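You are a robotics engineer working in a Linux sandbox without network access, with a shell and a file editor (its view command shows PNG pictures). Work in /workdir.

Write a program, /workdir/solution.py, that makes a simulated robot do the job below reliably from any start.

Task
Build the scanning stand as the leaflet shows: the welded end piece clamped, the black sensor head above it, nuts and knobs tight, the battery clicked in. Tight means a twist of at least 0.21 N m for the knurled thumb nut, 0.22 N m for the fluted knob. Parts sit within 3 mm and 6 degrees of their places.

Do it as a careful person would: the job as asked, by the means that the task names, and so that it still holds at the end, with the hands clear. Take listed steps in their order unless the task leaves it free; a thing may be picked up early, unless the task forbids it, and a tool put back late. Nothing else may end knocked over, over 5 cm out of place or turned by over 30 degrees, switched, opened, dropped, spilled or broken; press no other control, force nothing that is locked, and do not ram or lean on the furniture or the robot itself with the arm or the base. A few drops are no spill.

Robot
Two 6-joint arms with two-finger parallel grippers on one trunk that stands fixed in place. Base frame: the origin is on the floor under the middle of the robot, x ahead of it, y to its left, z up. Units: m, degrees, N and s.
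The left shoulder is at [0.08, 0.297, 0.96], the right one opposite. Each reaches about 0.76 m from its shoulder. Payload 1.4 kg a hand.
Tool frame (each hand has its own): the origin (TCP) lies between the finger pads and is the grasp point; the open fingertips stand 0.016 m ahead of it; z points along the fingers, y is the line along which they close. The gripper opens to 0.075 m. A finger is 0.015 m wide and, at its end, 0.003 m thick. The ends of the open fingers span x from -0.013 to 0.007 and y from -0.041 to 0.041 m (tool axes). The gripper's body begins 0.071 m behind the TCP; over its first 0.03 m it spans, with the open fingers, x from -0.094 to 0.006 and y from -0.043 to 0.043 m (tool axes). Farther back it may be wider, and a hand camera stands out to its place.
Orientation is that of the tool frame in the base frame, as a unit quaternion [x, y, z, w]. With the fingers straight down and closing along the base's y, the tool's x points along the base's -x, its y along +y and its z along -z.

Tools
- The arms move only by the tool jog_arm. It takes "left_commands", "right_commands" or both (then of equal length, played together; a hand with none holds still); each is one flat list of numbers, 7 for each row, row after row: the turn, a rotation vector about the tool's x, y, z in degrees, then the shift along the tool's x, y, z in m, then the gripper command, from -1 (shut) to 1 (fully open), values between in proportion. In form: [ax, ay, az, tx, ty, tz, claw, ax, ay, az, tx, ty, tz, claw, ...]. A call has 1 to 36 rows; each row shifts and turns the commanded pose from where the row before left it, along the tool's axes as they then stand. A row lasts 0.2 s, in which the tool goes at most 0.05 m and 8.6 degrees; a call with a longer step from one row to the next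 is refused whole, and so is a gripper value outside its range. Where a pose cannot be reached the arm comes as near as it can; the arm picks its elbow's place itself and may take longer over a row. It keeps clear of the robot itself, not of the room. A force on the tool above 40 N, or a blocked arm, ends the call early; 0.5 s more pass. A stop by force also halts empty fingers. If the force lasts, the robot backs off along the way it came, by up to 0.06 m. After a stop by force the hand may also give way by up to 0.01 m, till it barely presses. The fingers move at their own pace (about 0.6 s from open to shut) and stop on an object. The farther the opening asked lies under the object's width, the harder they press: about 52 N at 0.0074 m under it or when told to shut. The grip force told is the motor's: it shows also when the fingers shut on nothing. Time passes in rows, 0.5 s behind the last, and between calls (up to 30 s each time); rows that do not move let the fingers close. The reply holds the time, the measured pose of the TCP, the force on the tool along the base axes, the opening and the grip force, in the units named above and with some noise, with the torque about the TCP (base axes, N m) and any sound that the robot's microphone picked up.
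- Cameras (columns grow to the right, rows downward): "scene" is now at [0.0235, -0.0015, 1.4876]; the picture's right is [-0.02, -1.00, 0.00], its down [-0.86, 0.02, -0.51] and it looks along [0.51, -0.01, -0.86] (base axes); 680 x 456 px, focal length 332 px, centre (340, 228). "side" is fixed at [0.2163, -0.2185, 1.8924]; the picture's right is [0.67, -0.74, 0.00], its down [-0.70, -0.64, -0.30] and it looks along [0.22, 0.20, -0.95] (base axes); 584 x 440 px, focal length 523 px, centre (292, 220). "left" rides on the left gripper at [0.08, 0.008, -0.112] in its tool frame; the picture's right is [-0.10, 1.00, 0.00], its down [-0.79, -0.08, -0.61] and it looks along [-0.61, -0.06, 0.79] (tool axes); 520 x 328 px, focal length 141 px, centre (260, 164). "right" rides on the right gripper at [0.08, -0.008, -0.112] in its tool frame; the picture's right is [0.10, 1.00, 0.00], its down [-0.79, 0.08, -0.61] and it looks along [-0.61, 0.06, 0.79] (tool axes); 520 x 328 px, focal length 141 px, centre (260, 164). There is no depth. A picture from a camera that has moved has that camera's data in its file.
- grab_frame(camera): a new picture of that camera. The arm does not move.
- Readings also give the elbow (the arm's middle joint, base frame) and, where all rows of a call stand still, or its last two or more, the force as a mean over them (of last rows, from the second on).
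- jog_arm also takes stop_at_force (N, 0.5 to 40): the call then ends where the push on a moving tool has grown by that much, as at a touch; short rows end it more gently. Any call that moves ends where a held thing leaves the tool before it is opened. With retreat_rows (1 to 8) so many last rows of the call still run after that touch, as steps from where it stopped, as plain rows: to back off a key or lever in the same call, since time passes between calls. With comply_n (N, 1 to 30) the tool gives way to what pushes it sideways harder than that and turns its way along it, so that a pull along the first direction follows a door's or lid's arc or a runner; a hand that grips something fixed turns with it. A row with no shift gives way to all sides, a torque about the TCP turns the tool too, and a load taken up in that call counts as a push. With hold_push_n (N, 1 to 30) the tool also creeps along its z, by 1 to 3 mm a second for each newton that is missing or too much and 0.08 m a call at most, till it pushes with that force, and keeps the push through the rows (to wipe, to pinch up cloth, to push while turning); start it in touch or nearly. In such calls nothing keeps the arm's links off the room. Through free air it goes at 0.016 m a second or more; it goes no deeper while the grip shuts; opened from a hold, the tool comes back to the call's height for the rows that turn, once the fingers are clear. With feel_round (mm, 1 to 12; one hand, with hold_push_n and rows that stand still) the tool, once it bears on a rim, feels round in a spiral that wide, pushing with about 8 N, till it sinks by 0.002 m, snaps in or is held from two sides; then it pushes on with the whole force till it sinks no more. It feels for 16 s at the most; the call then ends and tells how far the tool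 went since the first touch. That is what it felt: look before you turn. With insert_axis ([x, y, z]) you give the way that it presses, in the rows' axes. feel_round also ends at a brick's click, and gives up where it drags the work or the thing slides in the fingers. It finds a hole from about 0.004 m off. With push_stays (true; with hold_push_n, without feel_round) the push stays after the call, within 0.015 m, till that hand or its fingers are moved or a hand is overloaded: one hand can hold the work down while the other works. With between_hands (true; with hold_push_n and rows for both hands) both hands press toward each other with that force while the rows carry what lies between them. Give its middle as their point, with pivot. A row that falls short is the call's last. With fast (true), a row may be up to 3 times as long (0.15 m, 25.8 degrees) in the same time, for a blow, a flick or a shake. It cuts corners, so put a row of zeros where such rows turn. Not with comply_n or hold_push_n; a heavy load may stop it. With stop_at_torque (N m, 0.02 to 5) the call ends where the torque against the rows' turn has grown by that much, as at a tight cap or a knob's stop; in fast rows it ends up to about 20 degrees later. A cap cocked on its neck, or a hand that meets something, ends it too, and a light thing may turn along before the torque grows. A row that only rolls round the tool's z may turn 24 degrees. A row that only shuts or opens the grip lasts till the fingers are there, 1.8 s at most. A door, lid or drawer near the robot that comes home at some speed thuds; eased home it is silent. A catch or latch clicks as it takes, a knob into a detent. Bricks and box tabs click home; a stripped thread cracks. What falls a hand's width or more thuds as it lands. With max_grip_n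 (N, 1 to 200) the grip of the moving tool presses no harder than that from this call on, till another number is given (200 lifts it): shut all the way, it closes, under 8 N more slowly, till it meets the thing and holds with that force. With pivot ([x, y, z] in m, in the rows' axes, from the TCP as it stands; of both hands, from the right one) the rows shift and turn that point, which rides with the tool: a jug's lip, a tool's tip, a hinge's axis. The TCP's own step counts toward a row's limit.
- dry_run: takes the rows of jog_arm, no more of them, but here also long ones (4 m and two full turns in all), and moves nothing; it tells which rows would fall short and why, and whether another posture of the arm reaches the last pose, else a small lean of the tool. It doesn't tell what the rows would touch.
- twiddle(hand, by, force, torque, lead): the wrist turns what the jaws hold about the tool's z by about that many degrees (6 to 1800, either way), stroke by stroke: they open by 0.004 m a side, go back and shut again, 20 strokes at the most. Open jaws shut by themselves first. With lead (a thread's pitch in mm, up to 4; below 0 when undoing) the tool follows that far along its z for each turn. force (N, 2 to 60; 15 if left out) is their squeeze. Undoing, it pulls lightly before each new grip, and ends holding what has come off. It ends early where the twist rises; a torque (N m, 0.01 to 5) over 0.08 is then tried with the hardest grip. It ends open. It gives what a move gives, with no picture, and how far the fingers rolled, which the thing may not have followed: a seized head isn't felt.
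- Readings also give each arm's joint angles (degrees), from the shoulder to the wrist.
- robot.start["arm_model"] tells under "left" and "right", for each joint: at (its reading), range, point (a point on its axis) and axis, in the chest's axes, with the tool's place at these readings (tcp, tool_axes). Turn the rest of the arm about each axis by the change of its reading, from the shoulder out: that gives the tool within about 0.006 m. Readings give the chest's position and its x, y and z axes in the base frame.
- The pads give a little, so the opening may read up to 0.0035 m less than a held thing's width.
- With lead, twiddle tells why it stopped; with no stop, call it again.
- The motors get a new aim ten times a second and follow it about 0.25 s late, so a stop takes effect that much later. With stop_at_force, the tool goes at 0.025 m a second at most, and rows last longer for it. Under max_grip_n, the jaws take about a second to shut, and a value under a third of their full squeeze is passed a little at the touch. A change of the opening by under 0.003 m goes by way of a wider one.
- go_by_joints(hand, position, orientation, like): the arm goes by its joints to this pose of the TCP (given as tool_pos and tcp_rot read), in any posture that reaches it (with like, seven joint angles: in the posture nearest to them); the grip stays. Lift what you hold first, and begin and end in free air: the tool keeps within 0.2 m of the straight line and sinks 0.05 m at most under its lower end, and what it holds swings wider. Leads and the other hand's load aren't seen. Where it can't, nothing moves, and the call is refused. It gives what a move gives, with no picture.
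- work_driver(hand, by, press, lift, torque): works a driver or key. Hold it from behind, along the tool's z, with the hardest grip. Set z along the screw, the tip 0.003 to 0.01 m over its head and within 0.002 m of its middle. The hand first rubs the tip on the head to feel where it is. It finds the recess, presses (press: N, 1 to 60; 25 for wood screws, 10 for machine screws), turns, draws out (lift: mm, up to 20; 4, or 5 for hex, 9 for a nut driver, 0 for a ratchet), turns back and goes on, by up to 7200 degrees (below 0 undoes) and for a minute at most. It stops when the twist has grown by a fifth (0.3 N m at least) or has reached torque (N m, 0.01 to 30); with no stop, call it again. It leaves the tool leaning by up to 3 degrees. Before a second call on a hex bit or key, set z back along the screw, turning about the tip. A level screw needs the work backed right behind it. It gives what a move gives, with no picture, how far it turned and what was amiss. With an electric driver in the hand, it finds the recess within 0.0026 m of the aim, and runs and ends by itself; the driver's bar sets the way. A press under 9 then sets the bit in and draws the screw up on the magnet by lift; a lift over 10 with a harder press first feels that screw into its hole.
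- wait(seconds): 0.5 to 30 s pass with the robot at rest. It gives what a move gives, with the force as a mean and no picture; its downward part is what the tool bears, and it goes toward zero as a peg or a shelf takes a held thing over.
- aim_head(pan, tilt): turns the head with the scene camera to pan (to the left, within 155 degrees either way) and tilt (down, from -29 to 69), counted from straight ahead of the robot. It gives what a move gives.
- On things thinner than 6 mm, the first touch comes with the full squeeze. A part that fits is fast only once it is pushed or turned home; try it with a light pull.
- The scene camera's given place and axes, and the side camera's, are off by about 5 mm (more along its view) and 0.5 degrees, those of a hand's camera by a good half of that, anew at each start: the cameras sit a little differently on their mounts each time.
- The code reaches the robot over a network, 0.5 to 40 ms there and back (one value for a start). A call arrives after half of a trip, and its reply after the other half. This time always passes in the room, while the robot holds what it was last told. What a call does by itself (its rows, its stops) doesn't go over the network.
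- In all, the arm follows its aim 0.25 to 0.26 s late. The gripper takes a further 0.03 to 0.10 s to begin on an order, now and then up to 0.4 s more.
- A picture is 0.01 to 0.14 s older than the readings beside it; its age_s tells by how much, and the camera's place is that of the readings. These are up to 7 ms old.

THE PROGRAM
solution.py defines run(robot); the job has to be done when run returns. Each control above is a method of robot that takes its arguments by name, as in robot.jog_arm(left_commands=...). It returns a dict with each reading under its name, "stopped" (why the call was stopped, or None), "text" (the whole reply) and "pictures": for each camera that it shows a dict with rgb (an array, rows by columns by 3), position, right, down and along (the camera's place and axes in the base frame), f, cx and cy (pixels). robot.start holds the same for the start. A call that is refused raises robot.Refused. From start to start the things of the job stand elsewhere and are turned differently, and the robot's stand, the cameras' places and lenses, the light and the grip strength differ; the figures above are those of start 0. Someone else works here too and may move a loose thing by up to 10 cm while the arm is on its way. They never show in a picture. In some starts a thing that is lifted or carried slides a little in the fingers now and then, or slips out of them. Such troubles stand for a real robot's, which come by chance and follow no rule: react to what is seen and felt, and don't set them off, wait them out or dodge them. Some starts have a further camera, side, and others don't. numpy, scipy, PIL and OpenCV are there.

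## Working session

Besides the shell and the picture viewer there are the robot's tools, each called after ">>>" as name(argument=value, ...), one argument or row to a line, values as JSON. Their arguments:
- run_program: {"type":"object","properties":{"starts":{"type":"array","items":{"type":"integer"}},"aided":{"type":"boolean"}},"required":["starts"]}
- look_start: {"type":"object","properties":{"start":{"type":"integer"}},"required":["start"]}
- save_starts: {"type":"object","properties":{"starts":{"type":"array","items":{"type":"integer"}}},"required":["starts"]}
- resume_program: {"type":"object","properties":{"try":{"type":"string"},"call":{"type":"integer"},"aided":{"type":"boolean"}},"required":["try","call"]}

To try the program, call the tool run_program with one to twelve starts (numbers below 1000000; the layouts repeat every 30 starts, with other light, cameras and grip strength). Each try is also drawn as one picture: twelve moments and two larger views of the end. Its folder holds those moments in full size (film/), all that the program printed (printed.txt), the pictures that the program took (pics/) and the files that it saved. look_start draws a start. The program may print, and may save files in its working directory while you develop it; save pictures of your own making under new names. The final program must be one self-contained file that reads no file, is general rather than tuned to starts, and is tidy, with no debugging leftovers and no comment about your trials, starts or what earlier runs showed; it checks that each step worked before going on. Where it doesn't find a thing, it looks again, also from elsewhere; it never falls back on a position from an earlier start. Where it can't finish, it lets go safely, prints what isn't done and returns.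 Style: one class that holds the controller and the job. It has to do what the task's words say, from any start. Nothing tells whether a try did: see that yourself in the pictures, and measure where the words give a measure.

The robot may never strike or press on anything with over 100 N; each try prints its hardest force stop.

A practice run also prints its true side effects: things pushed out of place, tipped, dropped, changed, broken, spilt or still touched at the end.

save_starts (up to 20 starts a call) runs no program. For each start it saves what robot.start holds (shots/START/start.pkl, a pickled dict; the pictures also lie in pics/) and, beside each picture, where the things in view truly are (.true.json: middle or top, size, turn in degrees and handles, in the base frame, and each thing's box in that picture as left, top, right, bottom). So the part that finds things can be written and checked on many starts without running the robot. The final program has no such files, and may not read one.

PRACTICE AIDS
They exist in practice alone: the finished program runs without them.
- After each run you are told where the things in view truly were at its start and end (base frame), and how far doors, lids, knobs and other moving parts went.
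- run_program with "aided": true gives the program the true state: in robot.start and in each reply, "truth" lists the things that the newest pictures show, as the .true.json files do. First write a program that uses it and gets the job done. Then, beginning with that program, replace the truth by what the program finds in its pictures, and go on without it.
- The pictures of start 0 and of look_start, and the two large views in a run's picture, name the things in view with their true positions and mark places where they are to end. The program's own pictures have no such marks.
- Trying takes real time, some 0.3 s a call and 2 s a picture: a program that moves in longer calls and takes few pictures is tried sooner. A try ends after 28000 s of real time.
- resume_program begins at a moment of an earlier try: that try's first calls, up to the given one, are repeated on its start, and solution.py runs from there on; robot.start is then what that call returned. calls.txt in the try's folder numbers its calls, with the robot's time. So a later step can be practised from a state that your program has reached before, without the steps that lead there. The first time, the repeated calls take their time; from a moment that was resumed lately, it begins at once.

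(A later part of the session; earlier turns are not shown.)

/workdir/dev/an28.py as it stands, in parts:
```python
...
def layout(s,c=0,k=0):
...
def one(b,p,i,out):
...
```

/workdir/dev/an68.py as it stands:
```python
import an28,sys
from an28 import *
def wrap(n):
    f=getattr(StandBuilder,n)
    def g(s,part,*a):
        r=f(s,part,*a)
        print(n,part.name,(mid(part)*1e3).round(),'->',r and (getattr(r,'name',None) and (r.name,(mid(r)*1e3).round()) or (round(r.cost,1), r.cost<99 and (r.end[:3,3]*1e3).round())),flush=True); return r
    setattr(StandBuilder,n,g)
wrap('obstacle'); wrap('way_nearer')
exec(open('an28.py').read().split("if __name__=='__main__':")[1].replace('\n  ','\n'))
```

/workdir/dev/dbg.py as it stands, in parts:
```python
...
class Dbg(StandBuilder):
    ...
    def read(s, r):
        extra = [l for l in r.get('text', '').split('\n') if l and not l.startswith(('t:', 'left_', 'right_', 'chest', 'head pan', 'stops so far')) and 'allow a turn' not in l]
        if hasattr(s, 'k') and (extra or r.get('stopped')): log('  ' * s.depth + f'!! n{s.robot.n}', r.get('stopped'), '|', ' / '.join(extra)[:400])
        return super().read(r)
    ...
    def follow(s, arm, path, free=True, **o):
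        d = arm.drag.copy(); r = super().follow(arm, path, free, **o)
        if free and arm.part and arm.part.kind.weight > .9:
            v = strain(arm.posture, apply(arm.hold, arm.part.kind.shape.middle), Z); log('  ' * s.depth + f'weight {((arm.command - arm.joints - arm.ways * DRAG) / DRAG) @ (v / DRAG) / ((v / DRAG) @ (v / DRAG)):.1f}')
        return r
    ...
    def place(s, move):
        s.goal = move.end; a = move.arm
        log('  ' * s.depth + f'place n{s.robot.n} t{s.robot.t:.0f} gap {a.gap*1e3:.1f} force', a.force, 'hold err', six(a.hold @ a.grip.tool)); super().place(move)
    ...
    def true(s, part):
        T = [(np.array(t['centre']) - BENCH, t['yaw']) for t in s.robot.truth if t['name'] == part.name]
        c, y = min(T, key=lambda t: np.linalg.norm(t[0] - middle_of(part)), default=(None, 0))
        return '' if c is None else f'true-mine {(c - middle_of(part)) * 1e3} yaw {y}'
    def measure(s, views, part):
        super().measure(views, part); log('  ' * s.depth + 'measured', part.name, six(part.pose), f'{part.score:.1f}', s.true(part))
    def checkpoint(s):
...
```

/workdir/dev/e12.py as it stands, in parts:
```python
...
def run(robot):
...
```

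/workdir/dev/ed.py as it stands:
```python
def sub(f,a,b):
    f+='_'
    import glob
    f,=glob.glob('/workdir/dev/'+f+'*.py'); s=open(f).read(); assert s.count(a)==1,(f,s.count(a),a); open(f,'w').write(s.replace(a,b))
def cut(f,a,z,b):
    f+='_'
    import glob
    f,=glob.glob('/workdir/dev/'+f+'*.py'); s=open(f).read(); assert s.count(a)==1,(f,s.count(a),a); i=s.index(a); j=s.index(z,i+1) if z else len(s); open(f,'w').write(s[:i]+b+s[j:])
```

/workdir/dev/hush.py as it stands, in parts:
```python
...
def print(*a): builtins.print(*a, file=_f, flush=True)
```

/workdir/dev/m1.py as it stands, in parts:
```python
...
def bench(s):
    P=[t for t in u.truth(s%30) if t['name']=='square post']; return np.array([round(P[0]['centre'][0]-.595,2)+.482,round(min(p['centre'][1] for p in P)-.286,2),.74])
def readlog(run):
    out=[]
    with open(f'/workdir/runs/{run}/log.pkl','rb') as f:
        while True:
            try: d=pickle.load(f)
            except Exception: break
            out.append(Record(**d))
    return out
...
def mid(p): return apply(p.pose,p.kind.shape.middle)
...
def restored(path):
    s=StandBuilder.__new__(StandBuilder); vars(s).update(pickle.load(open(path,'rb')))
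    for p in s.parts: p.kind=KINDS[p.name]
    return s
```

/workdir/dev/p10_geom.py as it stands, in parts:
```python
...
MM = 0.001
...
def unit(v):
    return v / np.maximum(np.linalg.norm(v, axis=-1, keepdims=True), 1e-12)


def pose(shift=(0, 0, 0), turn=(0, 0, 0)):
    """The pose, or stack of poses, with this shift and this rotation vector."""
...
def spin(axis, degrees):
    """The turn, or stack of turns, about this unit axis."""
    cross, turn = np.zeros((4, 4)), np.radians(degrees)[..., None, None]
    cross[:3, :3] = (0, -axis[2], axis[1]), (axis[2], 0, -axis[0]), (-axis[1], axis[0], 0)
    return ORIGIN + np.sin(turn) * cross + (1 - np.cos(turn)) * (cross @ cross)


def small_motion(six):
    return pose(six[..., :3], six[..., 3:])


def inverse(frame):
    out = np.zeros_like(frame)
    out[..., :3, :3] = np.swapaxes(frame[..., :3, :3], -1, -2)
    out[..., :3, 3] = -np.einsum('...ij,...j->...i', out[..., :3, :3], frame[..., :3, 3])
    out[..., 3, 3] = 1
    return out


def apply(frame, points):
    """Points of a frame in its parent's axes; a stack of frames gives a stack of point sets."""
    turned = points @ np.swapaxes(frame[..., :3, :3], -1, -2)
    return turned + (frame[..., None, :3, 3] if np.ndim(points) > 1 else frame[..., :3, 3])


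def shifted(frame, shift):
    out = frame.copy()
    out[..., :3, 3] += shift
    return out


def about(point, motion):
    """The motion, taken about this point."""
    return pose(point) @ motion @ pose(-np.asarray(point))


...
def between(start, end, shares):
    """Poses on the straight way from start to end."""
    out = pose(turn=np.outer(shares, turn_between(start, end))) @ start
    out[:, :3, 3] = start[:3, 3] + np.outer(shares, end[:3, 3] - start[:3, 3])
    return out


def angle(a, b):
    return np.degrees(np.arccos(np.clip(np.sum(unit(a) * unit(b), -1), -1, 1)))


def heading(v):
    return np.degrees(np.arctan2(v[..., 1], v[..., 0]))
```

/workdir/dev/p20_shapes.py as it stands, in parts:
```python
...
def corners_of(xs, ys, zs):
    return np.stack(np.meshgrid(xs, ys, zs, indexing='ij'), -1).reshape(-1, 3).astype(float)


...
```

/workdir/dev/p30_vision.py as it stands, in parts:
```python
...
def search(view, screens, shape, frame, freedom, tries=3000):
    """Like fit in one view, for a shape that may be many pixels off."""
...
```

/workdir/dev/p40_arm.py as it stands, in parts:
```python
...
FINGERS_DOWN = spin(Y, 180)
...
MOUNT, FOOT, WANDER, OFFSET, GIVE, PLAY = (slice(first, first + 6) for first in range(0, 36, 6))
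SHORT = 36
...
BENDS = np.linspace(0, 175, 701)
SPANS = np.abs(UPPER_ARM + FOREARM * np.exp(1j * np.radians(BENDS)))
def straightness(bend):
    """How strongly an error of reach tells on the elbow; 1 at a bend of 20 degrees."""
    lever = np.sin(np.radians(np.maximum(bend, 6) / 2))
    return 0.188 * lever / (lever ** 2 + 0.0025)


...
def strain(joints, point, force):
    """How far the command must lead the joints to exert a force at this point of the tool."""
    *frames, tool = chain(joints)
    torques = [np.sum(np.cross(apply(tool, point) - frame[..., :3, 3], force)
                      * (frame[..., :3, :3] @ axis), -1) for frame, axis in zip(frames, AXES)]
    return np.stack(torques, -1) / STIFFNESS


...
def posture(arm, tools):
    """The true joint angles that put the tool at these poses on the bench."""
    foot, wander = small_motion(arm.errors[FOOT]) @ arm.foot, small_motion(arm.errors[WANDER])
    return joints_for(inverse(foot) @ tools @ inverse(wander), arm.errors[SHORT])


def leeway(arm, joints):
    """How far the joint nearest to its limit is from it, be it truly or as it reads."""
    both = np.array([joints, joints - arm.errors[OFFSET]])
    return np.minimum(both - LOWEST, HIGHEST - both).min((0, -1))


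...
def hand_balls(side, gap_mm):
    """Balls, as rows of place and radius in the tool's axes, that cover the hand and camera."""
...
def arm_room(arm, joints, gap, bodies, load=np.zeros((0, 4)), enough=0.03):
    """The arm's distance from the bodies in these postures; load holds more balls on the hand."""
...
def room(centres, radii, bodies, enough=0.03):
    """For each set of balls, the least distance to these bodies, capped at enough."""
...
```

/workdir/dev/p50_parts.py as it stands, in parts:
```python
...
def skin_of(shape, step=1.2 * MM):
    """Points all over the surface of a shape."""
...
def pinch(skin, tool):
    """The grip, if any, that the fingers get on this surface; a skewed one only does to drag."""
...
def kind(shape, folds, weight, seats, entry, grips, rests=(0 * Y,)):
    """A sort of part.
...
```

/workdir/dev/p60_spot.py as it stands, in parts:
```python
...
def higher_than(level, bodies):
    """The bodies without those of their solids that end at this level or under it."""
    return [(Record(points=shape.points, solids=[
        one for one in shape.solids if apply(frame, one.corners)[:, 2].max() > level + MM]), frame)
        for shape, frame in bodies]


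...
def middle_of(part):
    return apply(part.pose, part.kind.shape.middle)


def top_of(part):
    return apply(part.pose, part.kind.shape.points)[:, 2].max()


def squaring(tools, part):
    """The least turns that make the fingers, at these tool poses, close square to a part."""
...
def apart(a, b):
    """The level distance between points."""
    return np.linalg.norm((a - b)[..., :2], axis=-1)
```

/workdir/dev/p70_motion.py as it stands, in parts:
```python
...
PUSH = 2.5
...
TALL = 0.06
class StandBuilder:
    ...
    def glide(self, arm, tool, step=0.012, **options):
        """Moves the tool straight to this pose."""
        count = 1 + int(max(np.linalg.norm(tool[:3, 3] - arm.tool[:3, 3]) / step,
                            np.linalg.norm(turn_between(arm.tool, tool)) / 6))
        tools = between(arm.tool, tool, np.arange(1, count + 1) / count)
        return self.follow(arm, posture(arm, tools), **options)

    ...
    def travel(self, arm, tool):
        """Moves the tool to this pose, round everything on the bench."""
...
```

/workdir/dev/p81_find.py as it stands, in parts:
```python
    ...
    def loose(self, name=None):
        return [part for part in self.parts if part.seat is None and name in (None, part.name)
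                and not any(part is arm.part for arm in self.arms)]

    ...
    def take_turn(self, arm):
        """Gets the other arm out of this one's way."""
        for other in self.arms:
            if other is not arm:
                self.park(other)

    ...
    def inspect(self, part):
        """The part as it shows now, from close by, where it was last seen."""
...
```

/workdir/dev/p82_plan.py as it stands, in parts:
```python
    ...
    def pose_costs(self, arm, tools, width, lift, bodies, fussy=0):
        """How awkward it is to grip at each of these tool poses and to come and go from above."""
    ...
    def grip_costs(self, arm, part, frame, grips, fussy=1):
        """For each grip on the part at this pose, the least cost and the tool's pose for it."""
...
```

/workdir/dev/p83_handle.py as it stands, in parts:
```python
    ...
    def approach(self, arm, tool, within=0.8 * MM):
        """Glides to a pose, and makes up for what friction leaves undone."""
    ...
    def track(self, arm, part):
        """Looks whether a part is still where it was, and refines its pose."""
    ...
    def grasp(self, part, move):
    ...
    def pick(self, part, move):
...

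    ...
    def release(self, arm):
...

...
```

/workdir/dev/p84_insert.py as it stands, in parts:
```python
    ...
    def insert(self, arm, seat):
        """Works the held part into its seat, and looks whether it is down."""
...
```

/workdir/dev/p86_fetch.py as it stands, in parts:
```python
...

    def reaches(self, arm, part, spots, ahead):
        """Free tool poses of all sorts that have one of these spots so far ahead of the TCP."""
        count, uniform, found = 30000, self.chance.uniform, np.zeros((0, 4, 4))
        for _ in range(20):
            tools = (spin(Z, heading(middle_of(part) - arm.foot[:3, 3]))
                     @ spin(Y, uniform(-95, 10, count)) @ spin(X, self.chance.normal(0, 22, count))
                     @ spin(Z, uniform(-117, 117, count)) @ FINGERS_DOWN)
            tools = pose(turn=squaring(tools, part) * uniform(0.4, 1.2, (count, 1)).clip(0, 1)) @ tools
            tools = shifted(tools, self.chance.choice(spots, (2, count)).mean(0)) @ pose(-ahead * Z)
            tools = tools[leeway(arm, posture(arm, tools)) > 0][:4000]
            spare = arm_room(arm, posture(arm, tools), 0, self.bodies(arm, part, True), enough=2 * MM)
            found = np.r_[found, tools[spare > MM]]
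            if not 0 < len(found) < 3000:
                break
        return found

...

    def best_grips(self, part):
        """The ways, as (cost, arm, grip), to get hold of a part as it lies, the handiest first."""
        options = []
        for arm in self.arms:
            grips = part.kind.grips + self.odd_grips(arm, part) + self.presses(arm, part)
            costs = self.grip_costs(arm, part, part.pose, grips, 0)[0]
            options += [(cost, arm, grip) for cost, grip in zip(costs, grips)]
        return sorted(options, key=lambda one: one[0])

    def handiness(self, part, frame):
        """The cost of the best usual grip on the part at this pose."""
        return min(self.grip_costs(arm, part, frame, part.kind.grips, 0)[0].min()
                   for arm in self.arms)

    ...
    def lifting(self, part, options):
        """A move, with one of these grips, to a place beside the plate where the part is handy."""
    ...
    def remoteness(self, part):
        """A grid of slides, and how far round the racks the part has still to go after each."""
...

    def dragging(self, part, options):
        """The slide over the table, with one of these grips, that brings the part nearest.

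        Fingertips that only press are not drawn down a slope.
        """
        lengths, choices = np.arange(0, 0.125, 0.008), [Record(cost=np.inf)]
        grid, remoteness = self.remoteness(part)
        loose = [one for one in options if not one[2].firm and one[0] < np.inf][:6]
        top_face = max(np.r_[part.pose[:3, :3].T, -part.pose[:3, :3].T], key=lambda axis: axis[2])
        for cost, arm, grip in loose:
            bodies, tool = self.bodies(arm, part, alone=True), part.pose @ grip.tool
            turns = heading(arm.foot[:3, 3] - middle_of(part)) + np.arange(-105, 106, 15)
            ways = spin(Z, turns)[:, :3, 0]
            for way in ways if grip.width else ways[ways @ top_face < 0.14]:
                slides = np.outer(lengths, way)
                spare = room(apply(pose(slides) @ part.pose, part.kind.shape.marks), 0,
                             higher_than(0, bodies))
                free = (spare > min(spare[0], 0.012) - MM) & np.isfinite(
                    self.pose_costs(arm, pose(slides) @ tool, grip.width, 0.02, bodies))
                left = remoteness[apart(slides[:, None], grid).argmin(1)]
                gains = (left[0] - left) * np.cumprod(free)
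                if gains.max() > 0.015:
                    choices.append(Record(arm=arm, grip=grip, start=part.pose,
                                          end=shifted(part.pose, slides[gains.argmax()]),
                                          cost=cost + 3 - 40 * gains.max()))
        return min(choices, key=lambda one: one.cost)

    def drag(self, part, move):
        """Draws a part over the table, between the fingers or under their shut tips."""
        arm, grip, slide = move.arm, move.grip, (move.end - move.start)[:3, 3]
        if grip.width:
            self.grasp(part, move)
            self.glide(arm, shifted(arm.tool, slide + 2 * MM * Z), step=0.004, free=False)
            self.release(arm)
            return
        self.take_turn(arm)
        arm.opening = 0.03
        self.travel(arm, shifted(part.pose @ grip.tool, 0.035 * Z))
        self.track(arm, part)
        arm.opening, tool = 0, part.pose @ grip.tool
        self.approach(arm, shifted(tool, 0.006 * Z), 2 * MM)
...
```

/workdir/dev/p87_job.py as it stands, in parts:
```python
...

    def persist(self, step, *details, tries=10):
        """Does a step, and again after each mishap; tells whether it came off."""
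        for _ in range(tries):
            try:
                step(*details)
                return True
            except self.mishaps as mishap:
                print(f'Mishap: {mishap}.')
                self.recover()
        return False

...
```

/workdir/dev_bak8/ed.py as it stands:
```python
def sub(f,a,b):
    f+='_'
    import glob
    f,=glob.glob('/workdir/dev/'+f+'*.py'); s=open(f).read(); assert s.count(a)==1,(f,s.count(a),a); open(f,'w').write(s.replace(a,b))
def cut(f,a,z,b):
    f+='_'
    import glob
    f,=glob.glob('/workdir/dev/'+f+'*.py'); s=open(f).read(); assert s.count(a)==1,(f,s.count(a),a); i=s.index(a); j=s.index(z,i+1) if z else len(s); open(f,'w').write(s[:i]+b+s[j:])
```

View /workdir/v/a.png

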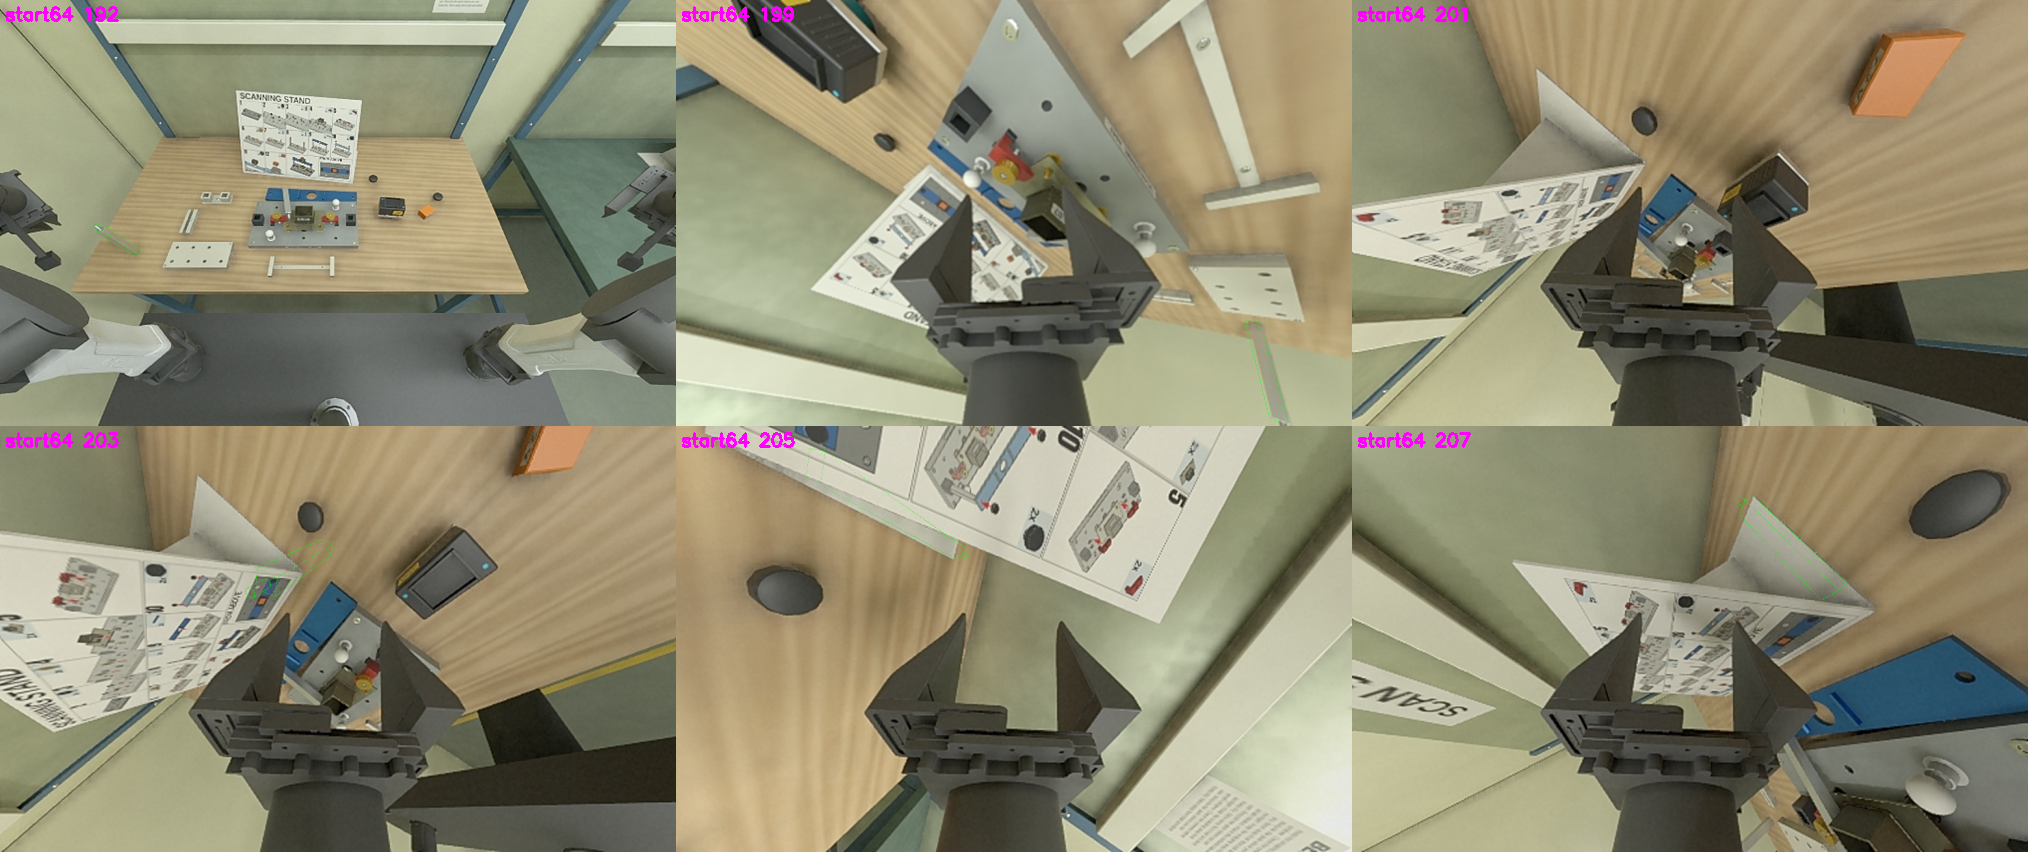

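```bash
cd /workdir/dev; cat > an70.py <<'E'
from m1 import *
import re,os
for f in sorted(glob.glob('/workdir/runs/0[123]*/out.txt')):
    T=open(f).read().split('\n'); run=f.split('/')[3]; L=None
    for i,l in enumerate(T):
        m=re.search(r"RAISED.*the (.*) slipped out",l)
        if not m: continue
        k=next((int(re.search(r'#(\d+)',x)[1]) for x in T[i:] if 'scene#' in x),None)
        if k is None or not os.path.exists(f[:-7]+'log.pkl'): print(run,m[1],'no scene'); continue
        L=L or readlog(run); s=int(run.split('start')[1]); w=m[1].split()[-1]
        k0=next(int(re.search(r'#(\d+)',x)[1]) for x in T[i::-1] if 'look#' in x)
        now=[t for t in L[k].truth if w in t['name'] and all(np.abs(np.subtract(t['centre'],o['centre'])).max()>.003 for o in L[k0].truth)]
        j=next((j for j in range(i,len(T)) if 'measured '+m[1] in T[j]),None)
        print(run,k,w,[(np.round((np.array(t['centre'])-bench(s))*1e3).astype(int).tolist(),t.get('tilt')) for t in now],j and (sum('look#' in x for x in T[i:j]),T[j].split('true-mine')[-1].split('yaw')[0][-24:]))
E
python3 an70.py; cat p60_spot.py
```

```text
028_start9 36 bridge [([-51, -10, 55], 9)] (2, ' [-0.1  0.4  0.1] ')
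030_start10 92 pin [([-74, 82, 30], 90)] None
030_start13 44 button [([230, 366, 10], 90)] (2, ' [-0.4 -0.7  0.8] ')
031_start30 208 nut [([226, 427, 8], 0)] (4, ' [ 0.5 -0.6 -0.9] ')
031_start35 40 button [([-12, 456, 10], 90)] (6, ' [-0.3 -0.9 -0.4] ')
031_start35 98 piece [([54, -280, 21], 0)] (2, ' [-0.0  0.4 -0.6] ')
031_start35 105 piece [] (2, ' [-0.0 -0.1 -0.1] ')
031_start48 124 clamp [] (2, ' [-0.4  0.1 -0.2] ')
031_start48 182 nut [([-201, 162, 8], 0)] (2, ' [-0.1 -0.2 -0.3] ')
036_start60 38 button [([8, 220, 9], 70)] (2, ' [ 0.2 -0.8  0.2] ')
036_start64 86 piece [([-100, -285, 21], 0)] (2, ' [-0.0  0.5 -0.5] ')
036_start64 192 post [([68, 62, 40], 74)] (14, ' [-244.3  231.4   28.3] ')
# --------------------------------------------------------- spotting parts

def ramp(values, none, full):
    return np.clip((values - none) / (full - none), 0, 1)


def cover(view, bodies, colour=None):
    """The pixels that these bodies, or their solids of one colour, take up."""
    mask = np.zeros(view.rgb.shape[:2], np.uint8)
    for shape, frame in bodies:
        eye = apply(inverse(frame), view.pose[:3, 3])
        for one in sorted(shape.solids, key=lambda one: -np.linalg.norm(one.middle - eye)):
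            pixels, depth = project(view, apply(frame, one.corners))
            if depth.max() > 0.01:
                corners = cv2.convexHull(np.int32(pixels.clip(-1e4, 1e4) * 16))
                cv2.fillConvexPoly(mask, corners, int(colour in (None, one.colour)), shift=4)
    return mask


def grown(mask, pixels):
    return cv2.dilate(mask, cv2.getStructuringElement(cv2.MORPH_ELLIPSE, (2 * pixels + 1,) * 2))


def colour_maps(view, screens):
    """For each colour of the kit, how much each pixel has it, judged against the table's wood."""
    spots = corners_of(np.arange(-0.21, 0.4, 0.02), np.arange(-0.57, 0.58, 0.02), (0.002,))
    pixels, depth = project(view, spots)
    bare = in_picture(view, pixels) & (depth > 0.03) & ~hidden(view.pose[:3, 3], spots, screens, 0)
    wood = sample(view.rgb, pixels[None, bare])[0] if bare.any() else view.rgb.reshape(-1, 3)
    red, green, blue = np.moveaxis(np.log(view.rgb / np.median(wood + 1, 0) + 0.04), 2, 0)
    blur = [cv2.GaussianBlur(one, (0, 0), 0.7) for one in (green - red, blue - green)]
    light, (greener, bluer) = np.maximum(red, green - 0.15), blur
    black = (ramp(light - 0.5 * (bluer + greener).clip(0, 0.4), -0.55, -0.95)
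             * ramp(greener, -0.4, -0.2) * ramp(greener, 0.6, 0.4) * ramp(bluer, -0.45, -0.2))
    gleam = -grown(-grown(black, 4), 4) * ramp(bluer + greener, 0.1, 0.25)
    brass = ramp(bluer, -0.22, -0.5) * ramp(greener, -0.48, -0.36) * ramp(greener, 0.12, 0.04)
    return {
        'black': np.maximum(black, gleam),
        'brass': np.maximum(brass, -grown(-grown(brass, 3), 3) * ramp(light, 0.1, 0.3)),
        'red': ramp(greener, -0.25, -0.5) * ramp(bluer, -0.45, -0.25),
        'orange': ramp(greener, -0.08, -0.2) * ramp(bluer, -0.04, -0.2),
        'steel': ramp(bluer + greener, 0.04, 0.14) * ramp(light, -1, -0.7),
        'white': ramp(np.maximum(bluer, bluer / 2 + 1.5 * greener), 0.06, 0.18)
        * ramp(light, -0.7, -0.3) * ramp(greener, 0.5, 0.35),
        'olive': np.maximum(ramp(greener - 0.55 * bluer, 0.05, 0.11) * ramp(greener, 0.02, 0.07),
                            ramp(light, -0.6, -1) * ramp(bluer, 0.15, 0))
        * ramp(greener, 0.45, 0.3) * ramp(greener, -0.25, -0.1),
        'blue': ramp(greener, 0.33, 0.55)}


def on_table(points, margin):
    """Which points lie over the table, grown by the margin, short of its far corners."""
    off = (points - TABLE.middle)[..., :2]
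    return ((np.abs(off) < TABLE.solids[0].half[:2] + margin).all(-1)
            & (off[..., 0] + np.abs(off[..., 1]) < 0.8))


def evidence(view, bodies):
    """For each colour: 1 where it shows unexplained, -1 where not, near 0 where things confuse."""
    fixed = [(PLATE, ORIGIN), (RACKS, ORIGIN)]
    rows, columns = np.indices(view.rgb.shape[:2])
    beyond, border = (~on_table(ray_to_height(view, np.dstack([columns, rows]), height), margin)
                      for height, margin in ((0.015, 0.01), (0, -0.015)))
    grey = (grown(cover(view, fixed), 2) > 0) | border
    taken = (grown(cover(view, bodies), 2) > 0) | beyond
    maps = {}
    for colour, share in view.colours.items():
        marks = [(shape, ORIGIN) for shape in MARKS.get(colour, ())]
        busy = taken | (grown(cover(view, marks), 2) > 0)
        confusing = busy | grey & (colour in ('white', 'steel', 'olive'))
        trust = np.where(share > 0.5, np.where(confusing, 0.1, 1), np.where(busy, 0.3, 1))
        maps[colour] = np.float32((2 * share - 1) * trust)
    return maps


def likeness(view, maps, kind, frame, screens=(), slide=0.0):
    """How much the picture looks like the part at this pose, up to about 2.

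    The part may slide level by this share of its size in the picture; its best pose comes second.
    """
    middle = apply(frame, kind.shape.middle)
    pixels, depth = project(view, apply(frame, kind.shape.points))
    places, tangents = outline(view, kind.shape, frame, screens, 100)
    if depth.min() < 0.02 or len(places) < 6:
        return 0.0, frame
    corner, size = np.floor(pixels.min(0)) - 5, np.int32(np.ptp(pixels, axis=0)) + 12
    crop = Record(pose=view.pose, focal=view.focal, centre=view.centre - corner,
                  rgb=np.empty((*size[::-1], 0)))
    inside = cover(crop, [(kind.shape, frame)], kind.colour)
    whole = grown(cover(crop, [(kind.shape, frame)]), 1)
    steps = np.linspace(-1, 1, 11) * slide * np.sqrt(whole.sum()) if slide else (0,)
    shifts = corners_of(steps, steps, (0,))[:, None, :2]

    def over(mask):
        spots = np.argwhere(mask)[:, ::-1] + corner
        return sample(maps[kind.colour], spots[::len(spots) // 250 + 1] + shifts)

    if not inside.any():
        return 0.0, frame
    frames = shifted(np.repeat(frame[None], len(shifts), 0), ray_to_height(
        view, project(view, middle)[0] + shifts[:, 0], middle[2]) - middle if slide else 0)
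    mirrors_table = kind.colour == 'steel' and frame[2, 2] > 0.7
    score = (over(inside).clip(-0.1 if mirrors_table else -1, 1).mean(1)
             - 1.5 * over(grown(whole, 2) - whole).clip(0, 1).mean(1)
             + 1.5 * edge_support(view, frames, places, tangents, 1 if slide else 0))
    return score.max(), frames[np.argmax(score)]


def ground_height(points):
    """The height of the table, the plate or the peg block under these points."""
    heights = np.zeros(points.shape[:-1])
    for one in (PLATE.solids[0], RACKS.solids[0]):
        heights[(np.abs(points - one.middle) < one.half)[..., :2].all(-1)] = one.corners[:, 2].max()
    return heights


def higher_than(level, bodies):
    """The bodies without those of their solids that end at this level or under it."""
    return [(Record(points=shape.points, solids=[
        one for one in shape.solids if apply(frame, one.corners)[:, 2].max() > level + MM]), frame)
        for shape, frame in bodies]


def blobs(view, maps, kind, centre, reach):
    """The pixels and ground levels, within reach of the centre, where the part's colour gathers."""
    steps, found = np.arange(-reach, reach, 3 * MM), []
    for level in (0, DECK * MM):
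        grid = corners_of(centre[0] + steps, centre[1] + steps, (level,))
        grid = grid.reshape(len(steps), len(steps), 3)
        pixels, depth = project(view, grid + min(kind.shape.middle[2], 0.035) * Z)
        share = sample(maps[kind.colour], pixels) * (in_picture(view, pixels) & (depth > 0.03))
        share = cv2.GaussianBlur(ramp(share, 0.12, 1), (0, 0), 0.45 * kind.shape.radius / (3 * MM),
                                 borderType=cv2.BORDER_CONSTANT)
        peaks = (share >= cv2.dilate(share, np.ones((5, 5)))) & (share > 0.08)
        if level:
            peaks &= ground_height(grid) > 0
        found += [(much, pixel, level) for much, pixel in zip(share[peaks], pixels[peaks])]
    return [one[1:] for one in sorted(found, key=lambda one: -one[0])]


def rest_poses(kind, rests, step):
    """Poses in which the part can lie with its middle over the origin, and how odd each is."""
    for rest in rests:
        folds = len(kind.twins) if abs(rest[2, 2]) > 0.99 else 1
        odd = 0.25 * (rest[2, 2] < 0.9)
        for yaw in np.arange(0, 360 / folds - 1, min(2 * step, 30) if odd else step):
            frame = spin(Z, yaw) @ rest
            yield shifted(frame, -apply(frame, kind.shape.middle) * (1, 1, 0)), odd


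def settled(shots, kind, frame, tip=1.0, rise=1.5 * MM):
    """The part's likeness and pose after a fit to these (view, maps, screens) shots."""
    freedom = np.diag([6 * MM, 6 * MM, rise, tip, tip, 12])
    frame = fit([(view, screens) for view, _, screens in shots], kind.shape, frame, freedom,
                (4, 3, 2, 2) if len(shots) > 1 else (3, 2, 2, 2)).pose
    return np.mean([likeness(view, maps, kind, frame, screens)[0]
                    for view, maps, screens in shots]), frame


def best_pose(shots, kind, pixel, level):
    """The likeness and pose of a part that rests on this level, with its colour at this pixel."""
    view, maps, _ = shots[0]
    solids = [one for one in kind.shape.solids if one.colour]
    patch = np.average([one.middle for one in solids], 0, [one.half.prod() for one in solids])
    guesses = []
    for frame, odd in rest_poses(kind, kind.rests, 5 if kind.shape.radius > 0.085 else 15):
        at = apply(frame, patch)
        frame = shifted(frame, ray_to_height(view, pixel, at[2] + level) - at)
        endwise = abs(unit(view.pose[:3, 3] - frame[:3, 3]) @ frame[:3, 2])
        doubt = odd * (2 / len(shots) + 2 * ramp(endwise, 0.7, 0.9) / len(shots) ** 2)
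        guesses.append((*likeness(view, maps, kind, frame, slide=0.35), doubt))
    guesses.sort(key=lambda one: one[2] - one[0])
    rise, fits = 10 * MM if kind.shape.radius > 0.1 else 1.5 * MM, []
    for score, frame, doubt in guesses[:4 * len(shots)]:
        if score >= guesses[0][0] - 0.5:
            frame = likeness(view, maps, kind, frame, slide=0.15)[1]
            score, frame = settled(shots, kind, frame, rise=rise)
            sunk = room(apply(frame, kind.shape.marks), 0, [(PLATE, ORIGIN)]) < -0.004
            fits.append((score - 0.15 * (level > 0) - 0.5 * sunk, frame, doubt))
    return (max(score - 0.2 * (doubt > 0) for score, _, doubt in fits),
            max(fits, key=lambda one: one[0] - one[2])[1])


LIKELY = 0.7

# Large parts are looked for first, so that their patches are not taken for small ones.
SEARCH_ORDER = [('sensor bridge', 'welded end piece', 'battery'),
                ('black sensor head', 'strap clamp'),
                ('fluted knob', 'rest button', 'knurled thumb nut', 'locating pin',
                 'reference target'),
                ('square post',)]


def middle_of(part):
    return apply(part.pose, part.kind.shape.middle)


def top_of(part):
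    return apply(part.pose, part.kind.shape.points)[:, 2].max()


def squaring(tools, part):
    """The least turns that make the fingers, at these tool poses, close square to a part."""
    across = tools[:, :3, 1]
    shares = across @ part.pose[:3, :3]
    kept = (1, 1, 0) if part.kind.round else np.eye(3)[np.abs(shares).argmax(1)]
    square = (shares * kept) @ part.pose[:3, :3].T
    return unit(np.cross(across, square)) * angle(across, square)[:, None]


def way_out(part, grip):
    """The way by which the open fingers leave a part: upward, but backward from a skewed grip."""
    return Z if grip.firm else unit((part.pose @ grip.tool)[:3, 2] * (-1, -1, 0))


def offset(part, frame):
    """How far the part's tip is from where it would be at this pose."""
    return apply(part.pose, part.kind.tip) - apply(frame, part.kind.tip)


def apart(a, b):
    """The level distance between points."""
    return np.linalg.norm((a - b)[..., :2], axis=-1)
```

```bash
cd /workdir/dev; export OMP_NUM_THREADS=1; grep -n "def corners_of" -A4 p*.py | head; grep -n "def about" -A4 p10_geom.py; grep -n "def between" -A8 p10_geom.py; grep -n "def shifted" -A5 p10_geom.py; cat > /tmp/e.py <<'E'
from ed import *
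cut('p86','    def reaches(','    def best_grips(','''    def reaches(self, arm, part, skin):
        """Free tool poses of all sorts that have their fingertips at the part."""
        count, uniform, found = 30000, self.chance.uniform, np.zeros((0, 4, 4))
        spots, bodies = apply(part.pose, skin), self.bodies(arm, part, alone=True)
        for _ in range(12):
            tools = (spin(Z, heading(middle_of(part) - arm.foot[:3, 3]))
                     @ spin(Y, uniform(-95, 10, count)) @ spin(X, self.chance.normal(0, 22, count))
                     @ spin(Z, uniform(-117, 117, count)) @ FINGERS_DOWN)
            turns = squaring(tools, part) * uniform(0.4, 1.2, (count, 1)).clip(0, 1)
            places = self.chance.choice(spots, (2, count)).mean(0)
            tools = pose(places, turns) @ tools @ pose(-0.012 * Z)
            tools = tools[leeway(arm, posture(arm, tools)) > 0][:4000]
            spare = arm_room(arm, posture(arm, tools), 0, bodies, enough=2 * MM)
            found = np.r_[found, tools[spare > MM]]
            if not 0 < len(found) < 3000:
                break
        return found

    def odd_grips(self, arm, part):
        """Grips from any side on a part that lies out of reach of its usual ones."""
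        skin, steps = skin_of(part.kind.shape), np.array([0, 0.005, 0.01, 0.02])[:, None, None]
        grips = [grip for tool in inverse(part.pose) @ self.reaches(arm, part, skin)
                 if (grip := pinch(skin, tool)) and (grip.firm or top_of(part) > TALL)]
        return [grip for grip in sorted(grips, key=lambda one: one.cost)[:200]
                for balls in [hand_balls(0, min(round(grip.width / MM) + 17, 75))]
                if room(apply(part.pose @ grip.tool, balls[:, :3]) + steps * way_out(part, grip),
                        balls[:, 3], [(part.kind.shape, part.pose)]).min() > MM]

    def presses(self, arm, part):
        """The back of a shut finger laid on a low part, with its tip as far beyond as may be."""
        skin, back, grips = apply(part.pose, skin_of(part.kind.shape)), inverse(part.pose), []
        tilts, rolls, beyond = corners_of(range(50, 76, 2), (-101, -90, -79, 79, 90, 101),
                                          np.array([22, 16, 10, 4, -5]) * MM).T
        hands = (pose(np.outer(2.5 * MM + 0.15 * beyond, Z)) @ spin(Y, -tilts) @ spin(Z, rolls)
                 @ FINGERS_DOWN @ pose(np.outer(beyond, (0.35, 0, 1)) - 0.016 * Z))
        turns = heading(middle_of(part) - arm.foot[:3, 3]) + np.arange(-30, 31, 10)
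        for turn in turns if top_of(part) < TALL else ():
            heights = skin @ (Z + 0.3 * spin(Z, turn)[:3, 0])
            spot = skin[heights > heights.max() - MM].mean(0)
            tools = pose(spot, turn * Z) @ hands
            best = np.argmin(self.pose_costs(arm, tools, 0, 0.02, self.bodies(arm, part, True))
                             - 400 * beyond)
            grips.append(Record(width=0, cost=15 - 200 * beyond[best], point=apply(back, spot),
                                tool=back @ tools[best], firm=False))
        return grips

''')
cut('p86','    def best_grips(','    def handiness(','''    def best_grips(self, part, known=()):
        """The ways, as (cost, arm, grip), to get hold of a part as it lies, the handiest first."""
        options = []
        for arm in self.arms:
            grips = [*part.kind.grips, *known, *self.odd_grips(arm, part), *self.presses(arm, part)]
            costs = self.grip_costs(arm, part, part.pose, grips, 0)[0]
            options += [(cost, arm, grip) for cost, grip in zip(costs, grips)]
        return sorted(options, key=lambda one: one[0])

''')
cut('p86','    def dragging(',None,'''    def dragging(self, part, options):
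        """The slide over the table, with one of these grips, that brings the part nearest.

        A round part is drawn only a short way and nearly along the finger, since it may roll.
        """
        longest, widest = (0.05, 45) if part.kind.round else (0.125, 105)
        (grid, remoteness), choices = self.remoteness(part), [Record(cost=np.inf, grip=None)]
        for cost, arm, grip in [one for one in options if not one[2].firm and one[0] < np.inf][:7]:
            bodies = self.bodies(arm, part, alone=True)
            inward = heading(arm.foot[:3, 3] - middle_of(part))
            for way in spin(Z, inward + np.arange(-widest, widest + 1, 15))[:, :3, 0]:
                slides = np.outer(np.arange(0, longest, 0.008), way)
                spare = room(apply(pose(slides) @ part.pose, part.kind.shape.marks), 0,
                             higher_than(0, bodies))
                free = (spare > min(spare[0], 0.012) - MM) & np.isfinite(
                    self.pose_costs(arm, drawing(part, grip, slides), grip.width, 0.02, bodies))
                left = remoteness[apart(slides[:, None], grid).argmin(1)]
                gains = (left[0] - left) * np.cumprod(free)
                if gains.max() > 0.012:
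                    choices.append(Record(arm=arm, grip=grip, start=part.pose,
                                          end=shifted(part.pose, slides[gains.argmax()]),
                                          cost=cost + 3 - 5 * gains.max() / longest))
        return min(choices, key=lambda one: one.cost)

    def drag(self, part, move):
        """Draws a part over the table, between the fingers or under them."""
        arm, grip, slide = move.arm, move.grip, (move.end - move.start)[:3, 3]
        if grip.width:
            self.grasp(part, move)
            self.glide(arm, shifted(arm.tool, slide + 2 * MM * Z), step=0.004, free=False)
            self.release(arm)
            return
        self.take_turn(arm)
        arm.opening = 0.03
        self.travel(arm, shifted(part.pose @ grip.tool, 0.035 * Z))
        self.track(arm, part)
        arm.opening, tools = 0, drawing(part, grip, np.outer(np.linspace(0, 1, 30), slide))
        self.approach(arm, shifted(tools[0], 0.006 * Z), 2 * MM)
        path = posture(arm, tools)
        path += strain(path, 0 * Z, -(PUSH + 1.5 * part.kind.weight) * Z)
        self.follow(arm, path, free=False)
        part.pose = shifted(part.pose, slide)
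        self.glide(arm, shifted(tools[-1], 0.035 * Z), step=0.003, free=False)

    def way_nearer(self, part, known=(), without=()):
        """The best lift or slide of an awkward part, as if some other parts were not there."""
        parts = self.parts
        self.parts = [one for one in parts if not any(one is other for other in without)]
        try:
            options = self.best_grips(part, known)
            return (options[0][2].firm and self.lifting(part, options)
                    or self.dragging(part, options))
        finally:
            self.parts = parts

    @staticmethod
    def obstacle(part, move, others):
        """The one of the other parts, if any, that is most in the way of this move."""
        frames = between(move.start, move.end, np.linspace(0, not move.grip.firm, 8))
        joints = posture(move.arm, frames @ move.grip.tool)
        load = np.insert(apply(inverse(move.grip.tool), part.kind.shape.marks), 3, 0.007, 1)
        rooms = [(arm_room(move.arm, joints, move.grip.width + 0.01, [(one.kind.shape, one.pose)],
                           load).clip(0, None) + np.arange(8) * 0.1 * MM).min() for one in others]
        return others[np.argmin(rooms)] if min(rooms, default=1) < 0.008 else None

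    def fetch(self, part, *waiting):
        """Brings an awkward part nearer, or first takes away what is in the way."""
        waiting = [middle_of(part), *waiting]
        others = [one for one in self.loose()
                  if apart(middle_of(one), waiting).min() > 0.012 and len(waiting) < 3]
        ideal = self.way_nearer(part, without=others)
        move = self.way_nearer(part, known=[ideal.grip] if ideal.grip else [])
        if ideal.cost < move.cost - 2 and (obstacle := self.obstacle(part, ideal, others)):
            self.fetch(self.inspect(obstacle), *waiting)
        elif not move.grip:
            raise RuntimeError(f'no hand can get at the {part.name}')
        elif move.grip.firm:
            self.pick(part, move)
            self.place(move)
        else:
            self.drag(part, move)
''')
sub('p60','''def way_out(''','''def drawing(part, grip, slides):
    """The tool's poses as it draws a part by these slides; a finger on top of it gets steeper."""
    tool = part.pose @ grip.tool
    most = 0 if grip.width else angle(tool[:3, 2], -Z) - 50
    turns = np.outer(np.clip(-250 * slides @ tool[:3, 2], 0, most), unit(np.cross(Z, tool[:3, 2])))
    return pose(slides) @ about(apply(part.pose, grip.point), pose(turn=turns)) @ tool


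def way_out(''')
sub('p87','tries=10','tries=14')
E
PYTHONPATH=. python3 /tmp/e.py; sed -i "s/^wrap('obstacle'); //; s/def g(s,part,\*a):/def g(s,part,*a,**k):/; s/r=f(s,part,\*a)/r=f(s,part,*a,**k)/; s/(round(r.cost,1), /(round(float(r.cost),1), r.grip and round(float(r.grip.cost),1), /" an68.py; (timeout 550 python3 an68.py 75 > /tmp/o1.txt 2>&1 &); timeout 550 python3 an68.py 66 | grep -v post; grep -v post /tmp/o1.txt
```

```text
p20_shapes.py:30:def corners_of(xs, ys, zs):
p20_shapes.py-31-    return np.stack(np.meshgrid(xs, ys, zs, indexing='ij'), -1).reshape(-1, 3).astype(float)
p20_shapes.py-32-
p20_shapes.py-33-
p20_shapes.py-34-def box(length, width, low, high, x=0, y=0, step=1.5):
69:def about(point, motion):
70-    """The motion, taken about this point."""
71-    return pose(point) @ motion @ pose(-np.asarray(point))
72-
73-
79:def between(start, end, shares):
80-    """Poses on the straight way from start to end."""
81-    out = pose(turn=np.outer(shares, turn_between(start, end))) @ start
82-    out[:, :3, 3] = start[:3, 3] + np.outer(shares, end[:3, 3] - start[:3, 3])
83-    return out
84-
85-
86-def angle(a, b):
87-    return np.degrees(np.arccos(np.clip(np.sum(unit(a) * unit(b), -1), -1, 1)))
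63:def shifted(frame, shift):
64-    out = frame.copy()
65-    out[..., :3, 3] += shift
66-    return out
67-
68-
way_nearer rest button [ 294.00  293.00   14.00] -> (10.0, 10.6, array([ 246.00,  288.00,    0.00]))
way_nearer rest button [ 294.00  293.00   14.00] -> (inf, None, False)
way_nearer reference target [ 172.00  194.00   28.00] -> (0.4, 0.0, array([-150.00, -153.00,    0.00]))
way_nearer reference target [ 172.00  194.00   28.00] -> (0.4, 0.0, array([-54.00, 454.00,   0.00]))
way_nearer rest button [ 294.00  293.00   14.00] -> (10.0, 10.6, array([ 246.00,  288.00,    0.00]))
way_nearer rest button [ 294.00  293.00   14.00] -> (inf, None, False)
way_nearer rest button [ 294.00  293.00   14.00] -> (10.0, 10.6, array([ 246.00,  288.00,    0.00]))
way_nearer rest button [ 294.00  293.00   14.00] -> (10.3, 10.6, array([ 246.00,  288.00,    0.00]))
way_nearer rest button [ 246.00  288.00   14.00] -> (2.8, 2.0, array([-152.00, -141.00,   -0.00]))
way_nearer rest button [ 246.00  288.00   14.00] -> (2.9, 1.6, array([-155.00, -208.00,    0.00]))
way_nearer strap clamp [ 174.00  130.00    7.00] -> (10.0, 10.6, array([114.00, 210.00,  -6.00]))
way_nearer strap clamp [ 174.00  130.00    7.00] -> (10.3, 10.6, array([123.00, 197.00,  -6.00]))
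way_nearer strap clamp [ 123.00  202.00    7.00] -> (2.6, 1.5, array([ -3.00, 227.00,   0.00]))
way_nearer strap clamp [ 123.00  202.00    7.00] -> (13.0, 10.6, array([104.00, 210.00,  -6.00]))
way_nearer strap clamp [ 123.00  202.00    7.00] -> (7.8, 10.6, array([ 25.00, 266.00,  -6.00]))
way_nearer strap clamp [ 123.00  202.00    7.00] -> (13.2, 10.6, array([104.00, 210.00,  -6.00]))
way_nearer strap clamp [ 123.00  202.00    7.00] -> (7.8, 10.6, array([ 25.00, 266.00,  -6.00]))
way_nearer strap clamp [ 123.00  202.00    7.00] -> (3.0, 1.5, array([-109.00,  504.00,    0.00]))
66 277s tar-l pos-l drag[-48.0, -5.0] but-l<c1.6 roll4 b25> but-r drag[-51.0, 72.0] pos-l pos-l cla-l<c1.5 roll2 b23> cla-l cla-r
way_nearer knurled thumb nut [ 258.00  289.00    8.00] -> (inf, None, False)
way_nearer knurled thumb nut [ 258.00  289.00    8.00] -> (inf, None, False)
75 16s X[258.0, 289.0, 8.0] thumb nut
```

```bash
cd /workdir/dev; export OMP_NUM_THREADS=1; cat > an69.py <<'E'
from an28 import *
for s in (restored('/workdir/runs/036_start75/state403.pkl'),layout(75,0,.003),layout(105,0,.003)):
    part=max(s.loose('knurled thumb nut'),key=lambda p:p.pose[0,3]); arm=s.arms[0]
    print(arm.errors[OFFSET],arm.errors[SHORT]*1e3,apart(mid(part),(small_motion(arm.errors[FOOT])@arm.foot)[:3,3]))
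    skin=apply(part.pose, skin_of(part.kind.shape))
    tilts, rolls, beyond = corners_of(range(50, 80, 1), (-113,-101, -90, -79, 79, 90, 101,113), np.array([22, 16, 10, 4, -5,-12]) * MM).T
    hands = (pose(np.outer(2.5 * MM + 0.15 * beyond, Z)) @ spin(Y, -tilts) @ spin(Z, rolls) @ FINGERS_DOWN @ pose(np.outer(beyond, (0.35, 0, 1)) - 0.016 * Z))
    for d in (-20,-10,0,10,20):
        turn=heading(middle_of(part) - arm.foot[:3, 3])+d
        heights = skin @ (Z + 0.3 * spin(Z, turn)[:3, 0]); spot = skin[heights > heights.max() - MM].mean(0)
        tools = pose(spot, turn * Z) @ hands; Q=posture(arm,tools); ok=leeway(arm,Q)>0
        t=arm_room(arm,Q,.01,s.fixtures[:1])>.8*MM; r=arm_room(arm,Q,.01,s.fixtures[1:])>.8*MM
        f=lambda m: (lambda k:(beyond[k]*1e3,tilts[k],rolls[k]) if m.any() else None)(np.argmax(np.where(m,beyond-1e-6*abs(abs(rolls)-90),-1)))
        print(d,np.array(f(ok&t) or []),np.array(f(ok&t&r) or []))
E
python3 an69.py
```

```text
[ 0.00 -0.23  0.00 -4.72 -1.00 -0.63] 7.386188261067624 0.7486784921817469
-20 [-12.00  65.00 -90.00] []
-10 [-12.00  66.00 -90.00] []
0 [] []
10 [-12.00  66.00  90.00] []
20 [-12.00  66.00  90.00] []
[-0.44  0.16  0.16 -1.53  0.77 -4.97] 5.968738879120988 0.7310410385197262
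-20 [ 10.00  68.00 -90.00] [ 10.00  68.00 -90.00]
-10 [ 10.00  68.00 -90.00] [-12.00  67.00  90.00]
0 [  4.00  68.00 -90.00] [-12.00  58.00  90.00]
10 [ 10.00  68.00  90.00] []
20 [ 10.00  68.00  90.00] [ 10.00  68.00  90.00]
[-0.03  0.50  0.80 -1.80 -0.36 -3.31] 3.5716356598434897 0.7310410385197262
-20 [ 10.00  65.00 -90.00] [ 10.00  65.00 -90.00]
-10 [ 10.00  64.00 -90.00] [-5.00 70.00 90.00]
0 [  4.00  65.00 -90.00] [-12.00  56.00  90.00]
10 [ 10.00  64.00  90.00] []
20 [ 10.00  64.00  90.00] [ 10.00  68.00  90.00]
```

```bash
cd /workdir/dev; export OMP_NUM_THREADS=1; cat > an71.py <<'E'
from m1 import *
import re
np.set_printoptions(precision=1)
for d in sorted(glob.glob('/workdir/runs/036_*')):
    fs=sorted(glob.glob(d+'/state*'),key=lambda f:int(re.search(r'state(\d+)',f)[1])); st=int(d.split('start')[1]); out=[]
    for f in (fs[0],fs[-1]):
        s=restored(f)
        for a in s.arms:
            F=small_motion(a.errors[FOOT])@a.foot; loss=SPANS[0]-(SPANS-a.errors[SHORT]*straightness(BENDS)**2)[32:].max()
            out.append('%s S%.0f L%.0f'%(((F[:3,3]+bench(st)-a.stand[:3,3])*1e3).round().astype(int).tolist(),a.errors[SHORT]*1e3,loss*1e3))
    print(st,'scene',((a.foot[:3,3]+bench(st)-a.stand[:3,3])*1e3).round().astype(int).tolist(),' | '.join(out))
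E
python3 an71.py; grep -n "def small_motion" -A5 p10_geom.py; python3 - <<'E'
import pickle,glob
for f in sorted(glob.glob('/workdir/shots/*/start.pkl'))[:6]:
    d=pickle.load(open(f,'rb')); print(f.split('/')[3],d['chest position'],[j['point'] for j in (d['arm_model']['left'].get('joints') or [])][:2] if isinstance(d['arm_model']['left'],dict) else '')
E
```

```text
60 scene [-1, -4, -3] [1, 1, 0] S-1 L-1 | [-4, 7, 1] S0 L3 | [2, 0, 2] S0 L1 | [-4, 7, 0] S1 L4
63 scene [-11, -1, 16] [1, 2, -1] S1 L4 | [-8, 3, -1] S1 L4 | [0, 2, -1] S-0 L1 | [-8, 2, -2] S1 L3
64 scene [-4, -7, 5] [7, -2, 0] S1 L5 | [9, 0, 0] S3 L10 | [6, -2, 0] S1 L5 | [7, -1, 0] S2 L6
65 scene [-5, -3, -2] [-6, -1, 1] S2 L7 | [-9, -2, 3] S1 L4 | [-7, -1, -1] S1 L4 | [-10, -2, 1] S2 L6
66 scene [-7, 2, -5] [-2, -4, -1] S1 L5 | [14, 1, -4] S2 L8 | [-2, -4, -2] S1 L3 | [13, 1, -4] S2 L7
67 scene [5, -5, 9] [4, 2, -2] S2 L7 | [1, 0, 1] S1 L6 | [3, 1, -2] S0 L3 | [-1, -1, -1] S0 L2
71 scene [4, 8, 3] [-28, 2, 4] S9 L17 | [15, 2, -2] S3 L9 | [-29, 3, 5] S16 L23 | [15, 2, -2] S5 L12
74 scene [-11, 11, 12] [-6, 2, 1] S1 L6 | [8, 2, -1] S3 L9 | [-6, 2, 1] S0 L2 | [8, 3, -2] S5 L13
75 scene [-1, 2, 1] [-19, -1, 2] S6 L13 | [-9, 1, 1] S2 L7 | [-19, -1, 1] S8 L15 | [-9, 1, 1] S2 L7
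76 scene [4, 1, -2] [5, 0, -2] S2 L6 | [7, 3, -3] S2 L7 | [4, 1, 0] S-1 L-2 | [7, 1, 0] S1 L5
77 scene [3, 7, -8] [1, 0, -2] S1 L6 | [-9, -1, 2] S1 L4 | [0, 0, -2] S-0 L0 | [-10, -2, 3] S1 L5
86 scene [-6, 7, 1] [-12, 1, 2] S-0 L1 | [3, -1, -3] S2 L6 | [-12, 1, -1] S0 L3 | [2, -1, -2] S-0 L-0
45:def small_motion(six):
46-    return pose(six[..., :3], six[..., 3:])
47-
48-
49-def inverse(frame):
50-    out = np.zeros_like(frame)
0 [-0.0001, -0.0, 0.96] []
1 [-0.0001, -0.0, 0.9599] []
10 [-0.0, 0.0, 0.9601] []
11 [0.0001, 0.0001, 0.9599] []
12 [-0.0, -0.0, 0.9601] []
13 [-0.0001, -0.0001, 0.96] []
```

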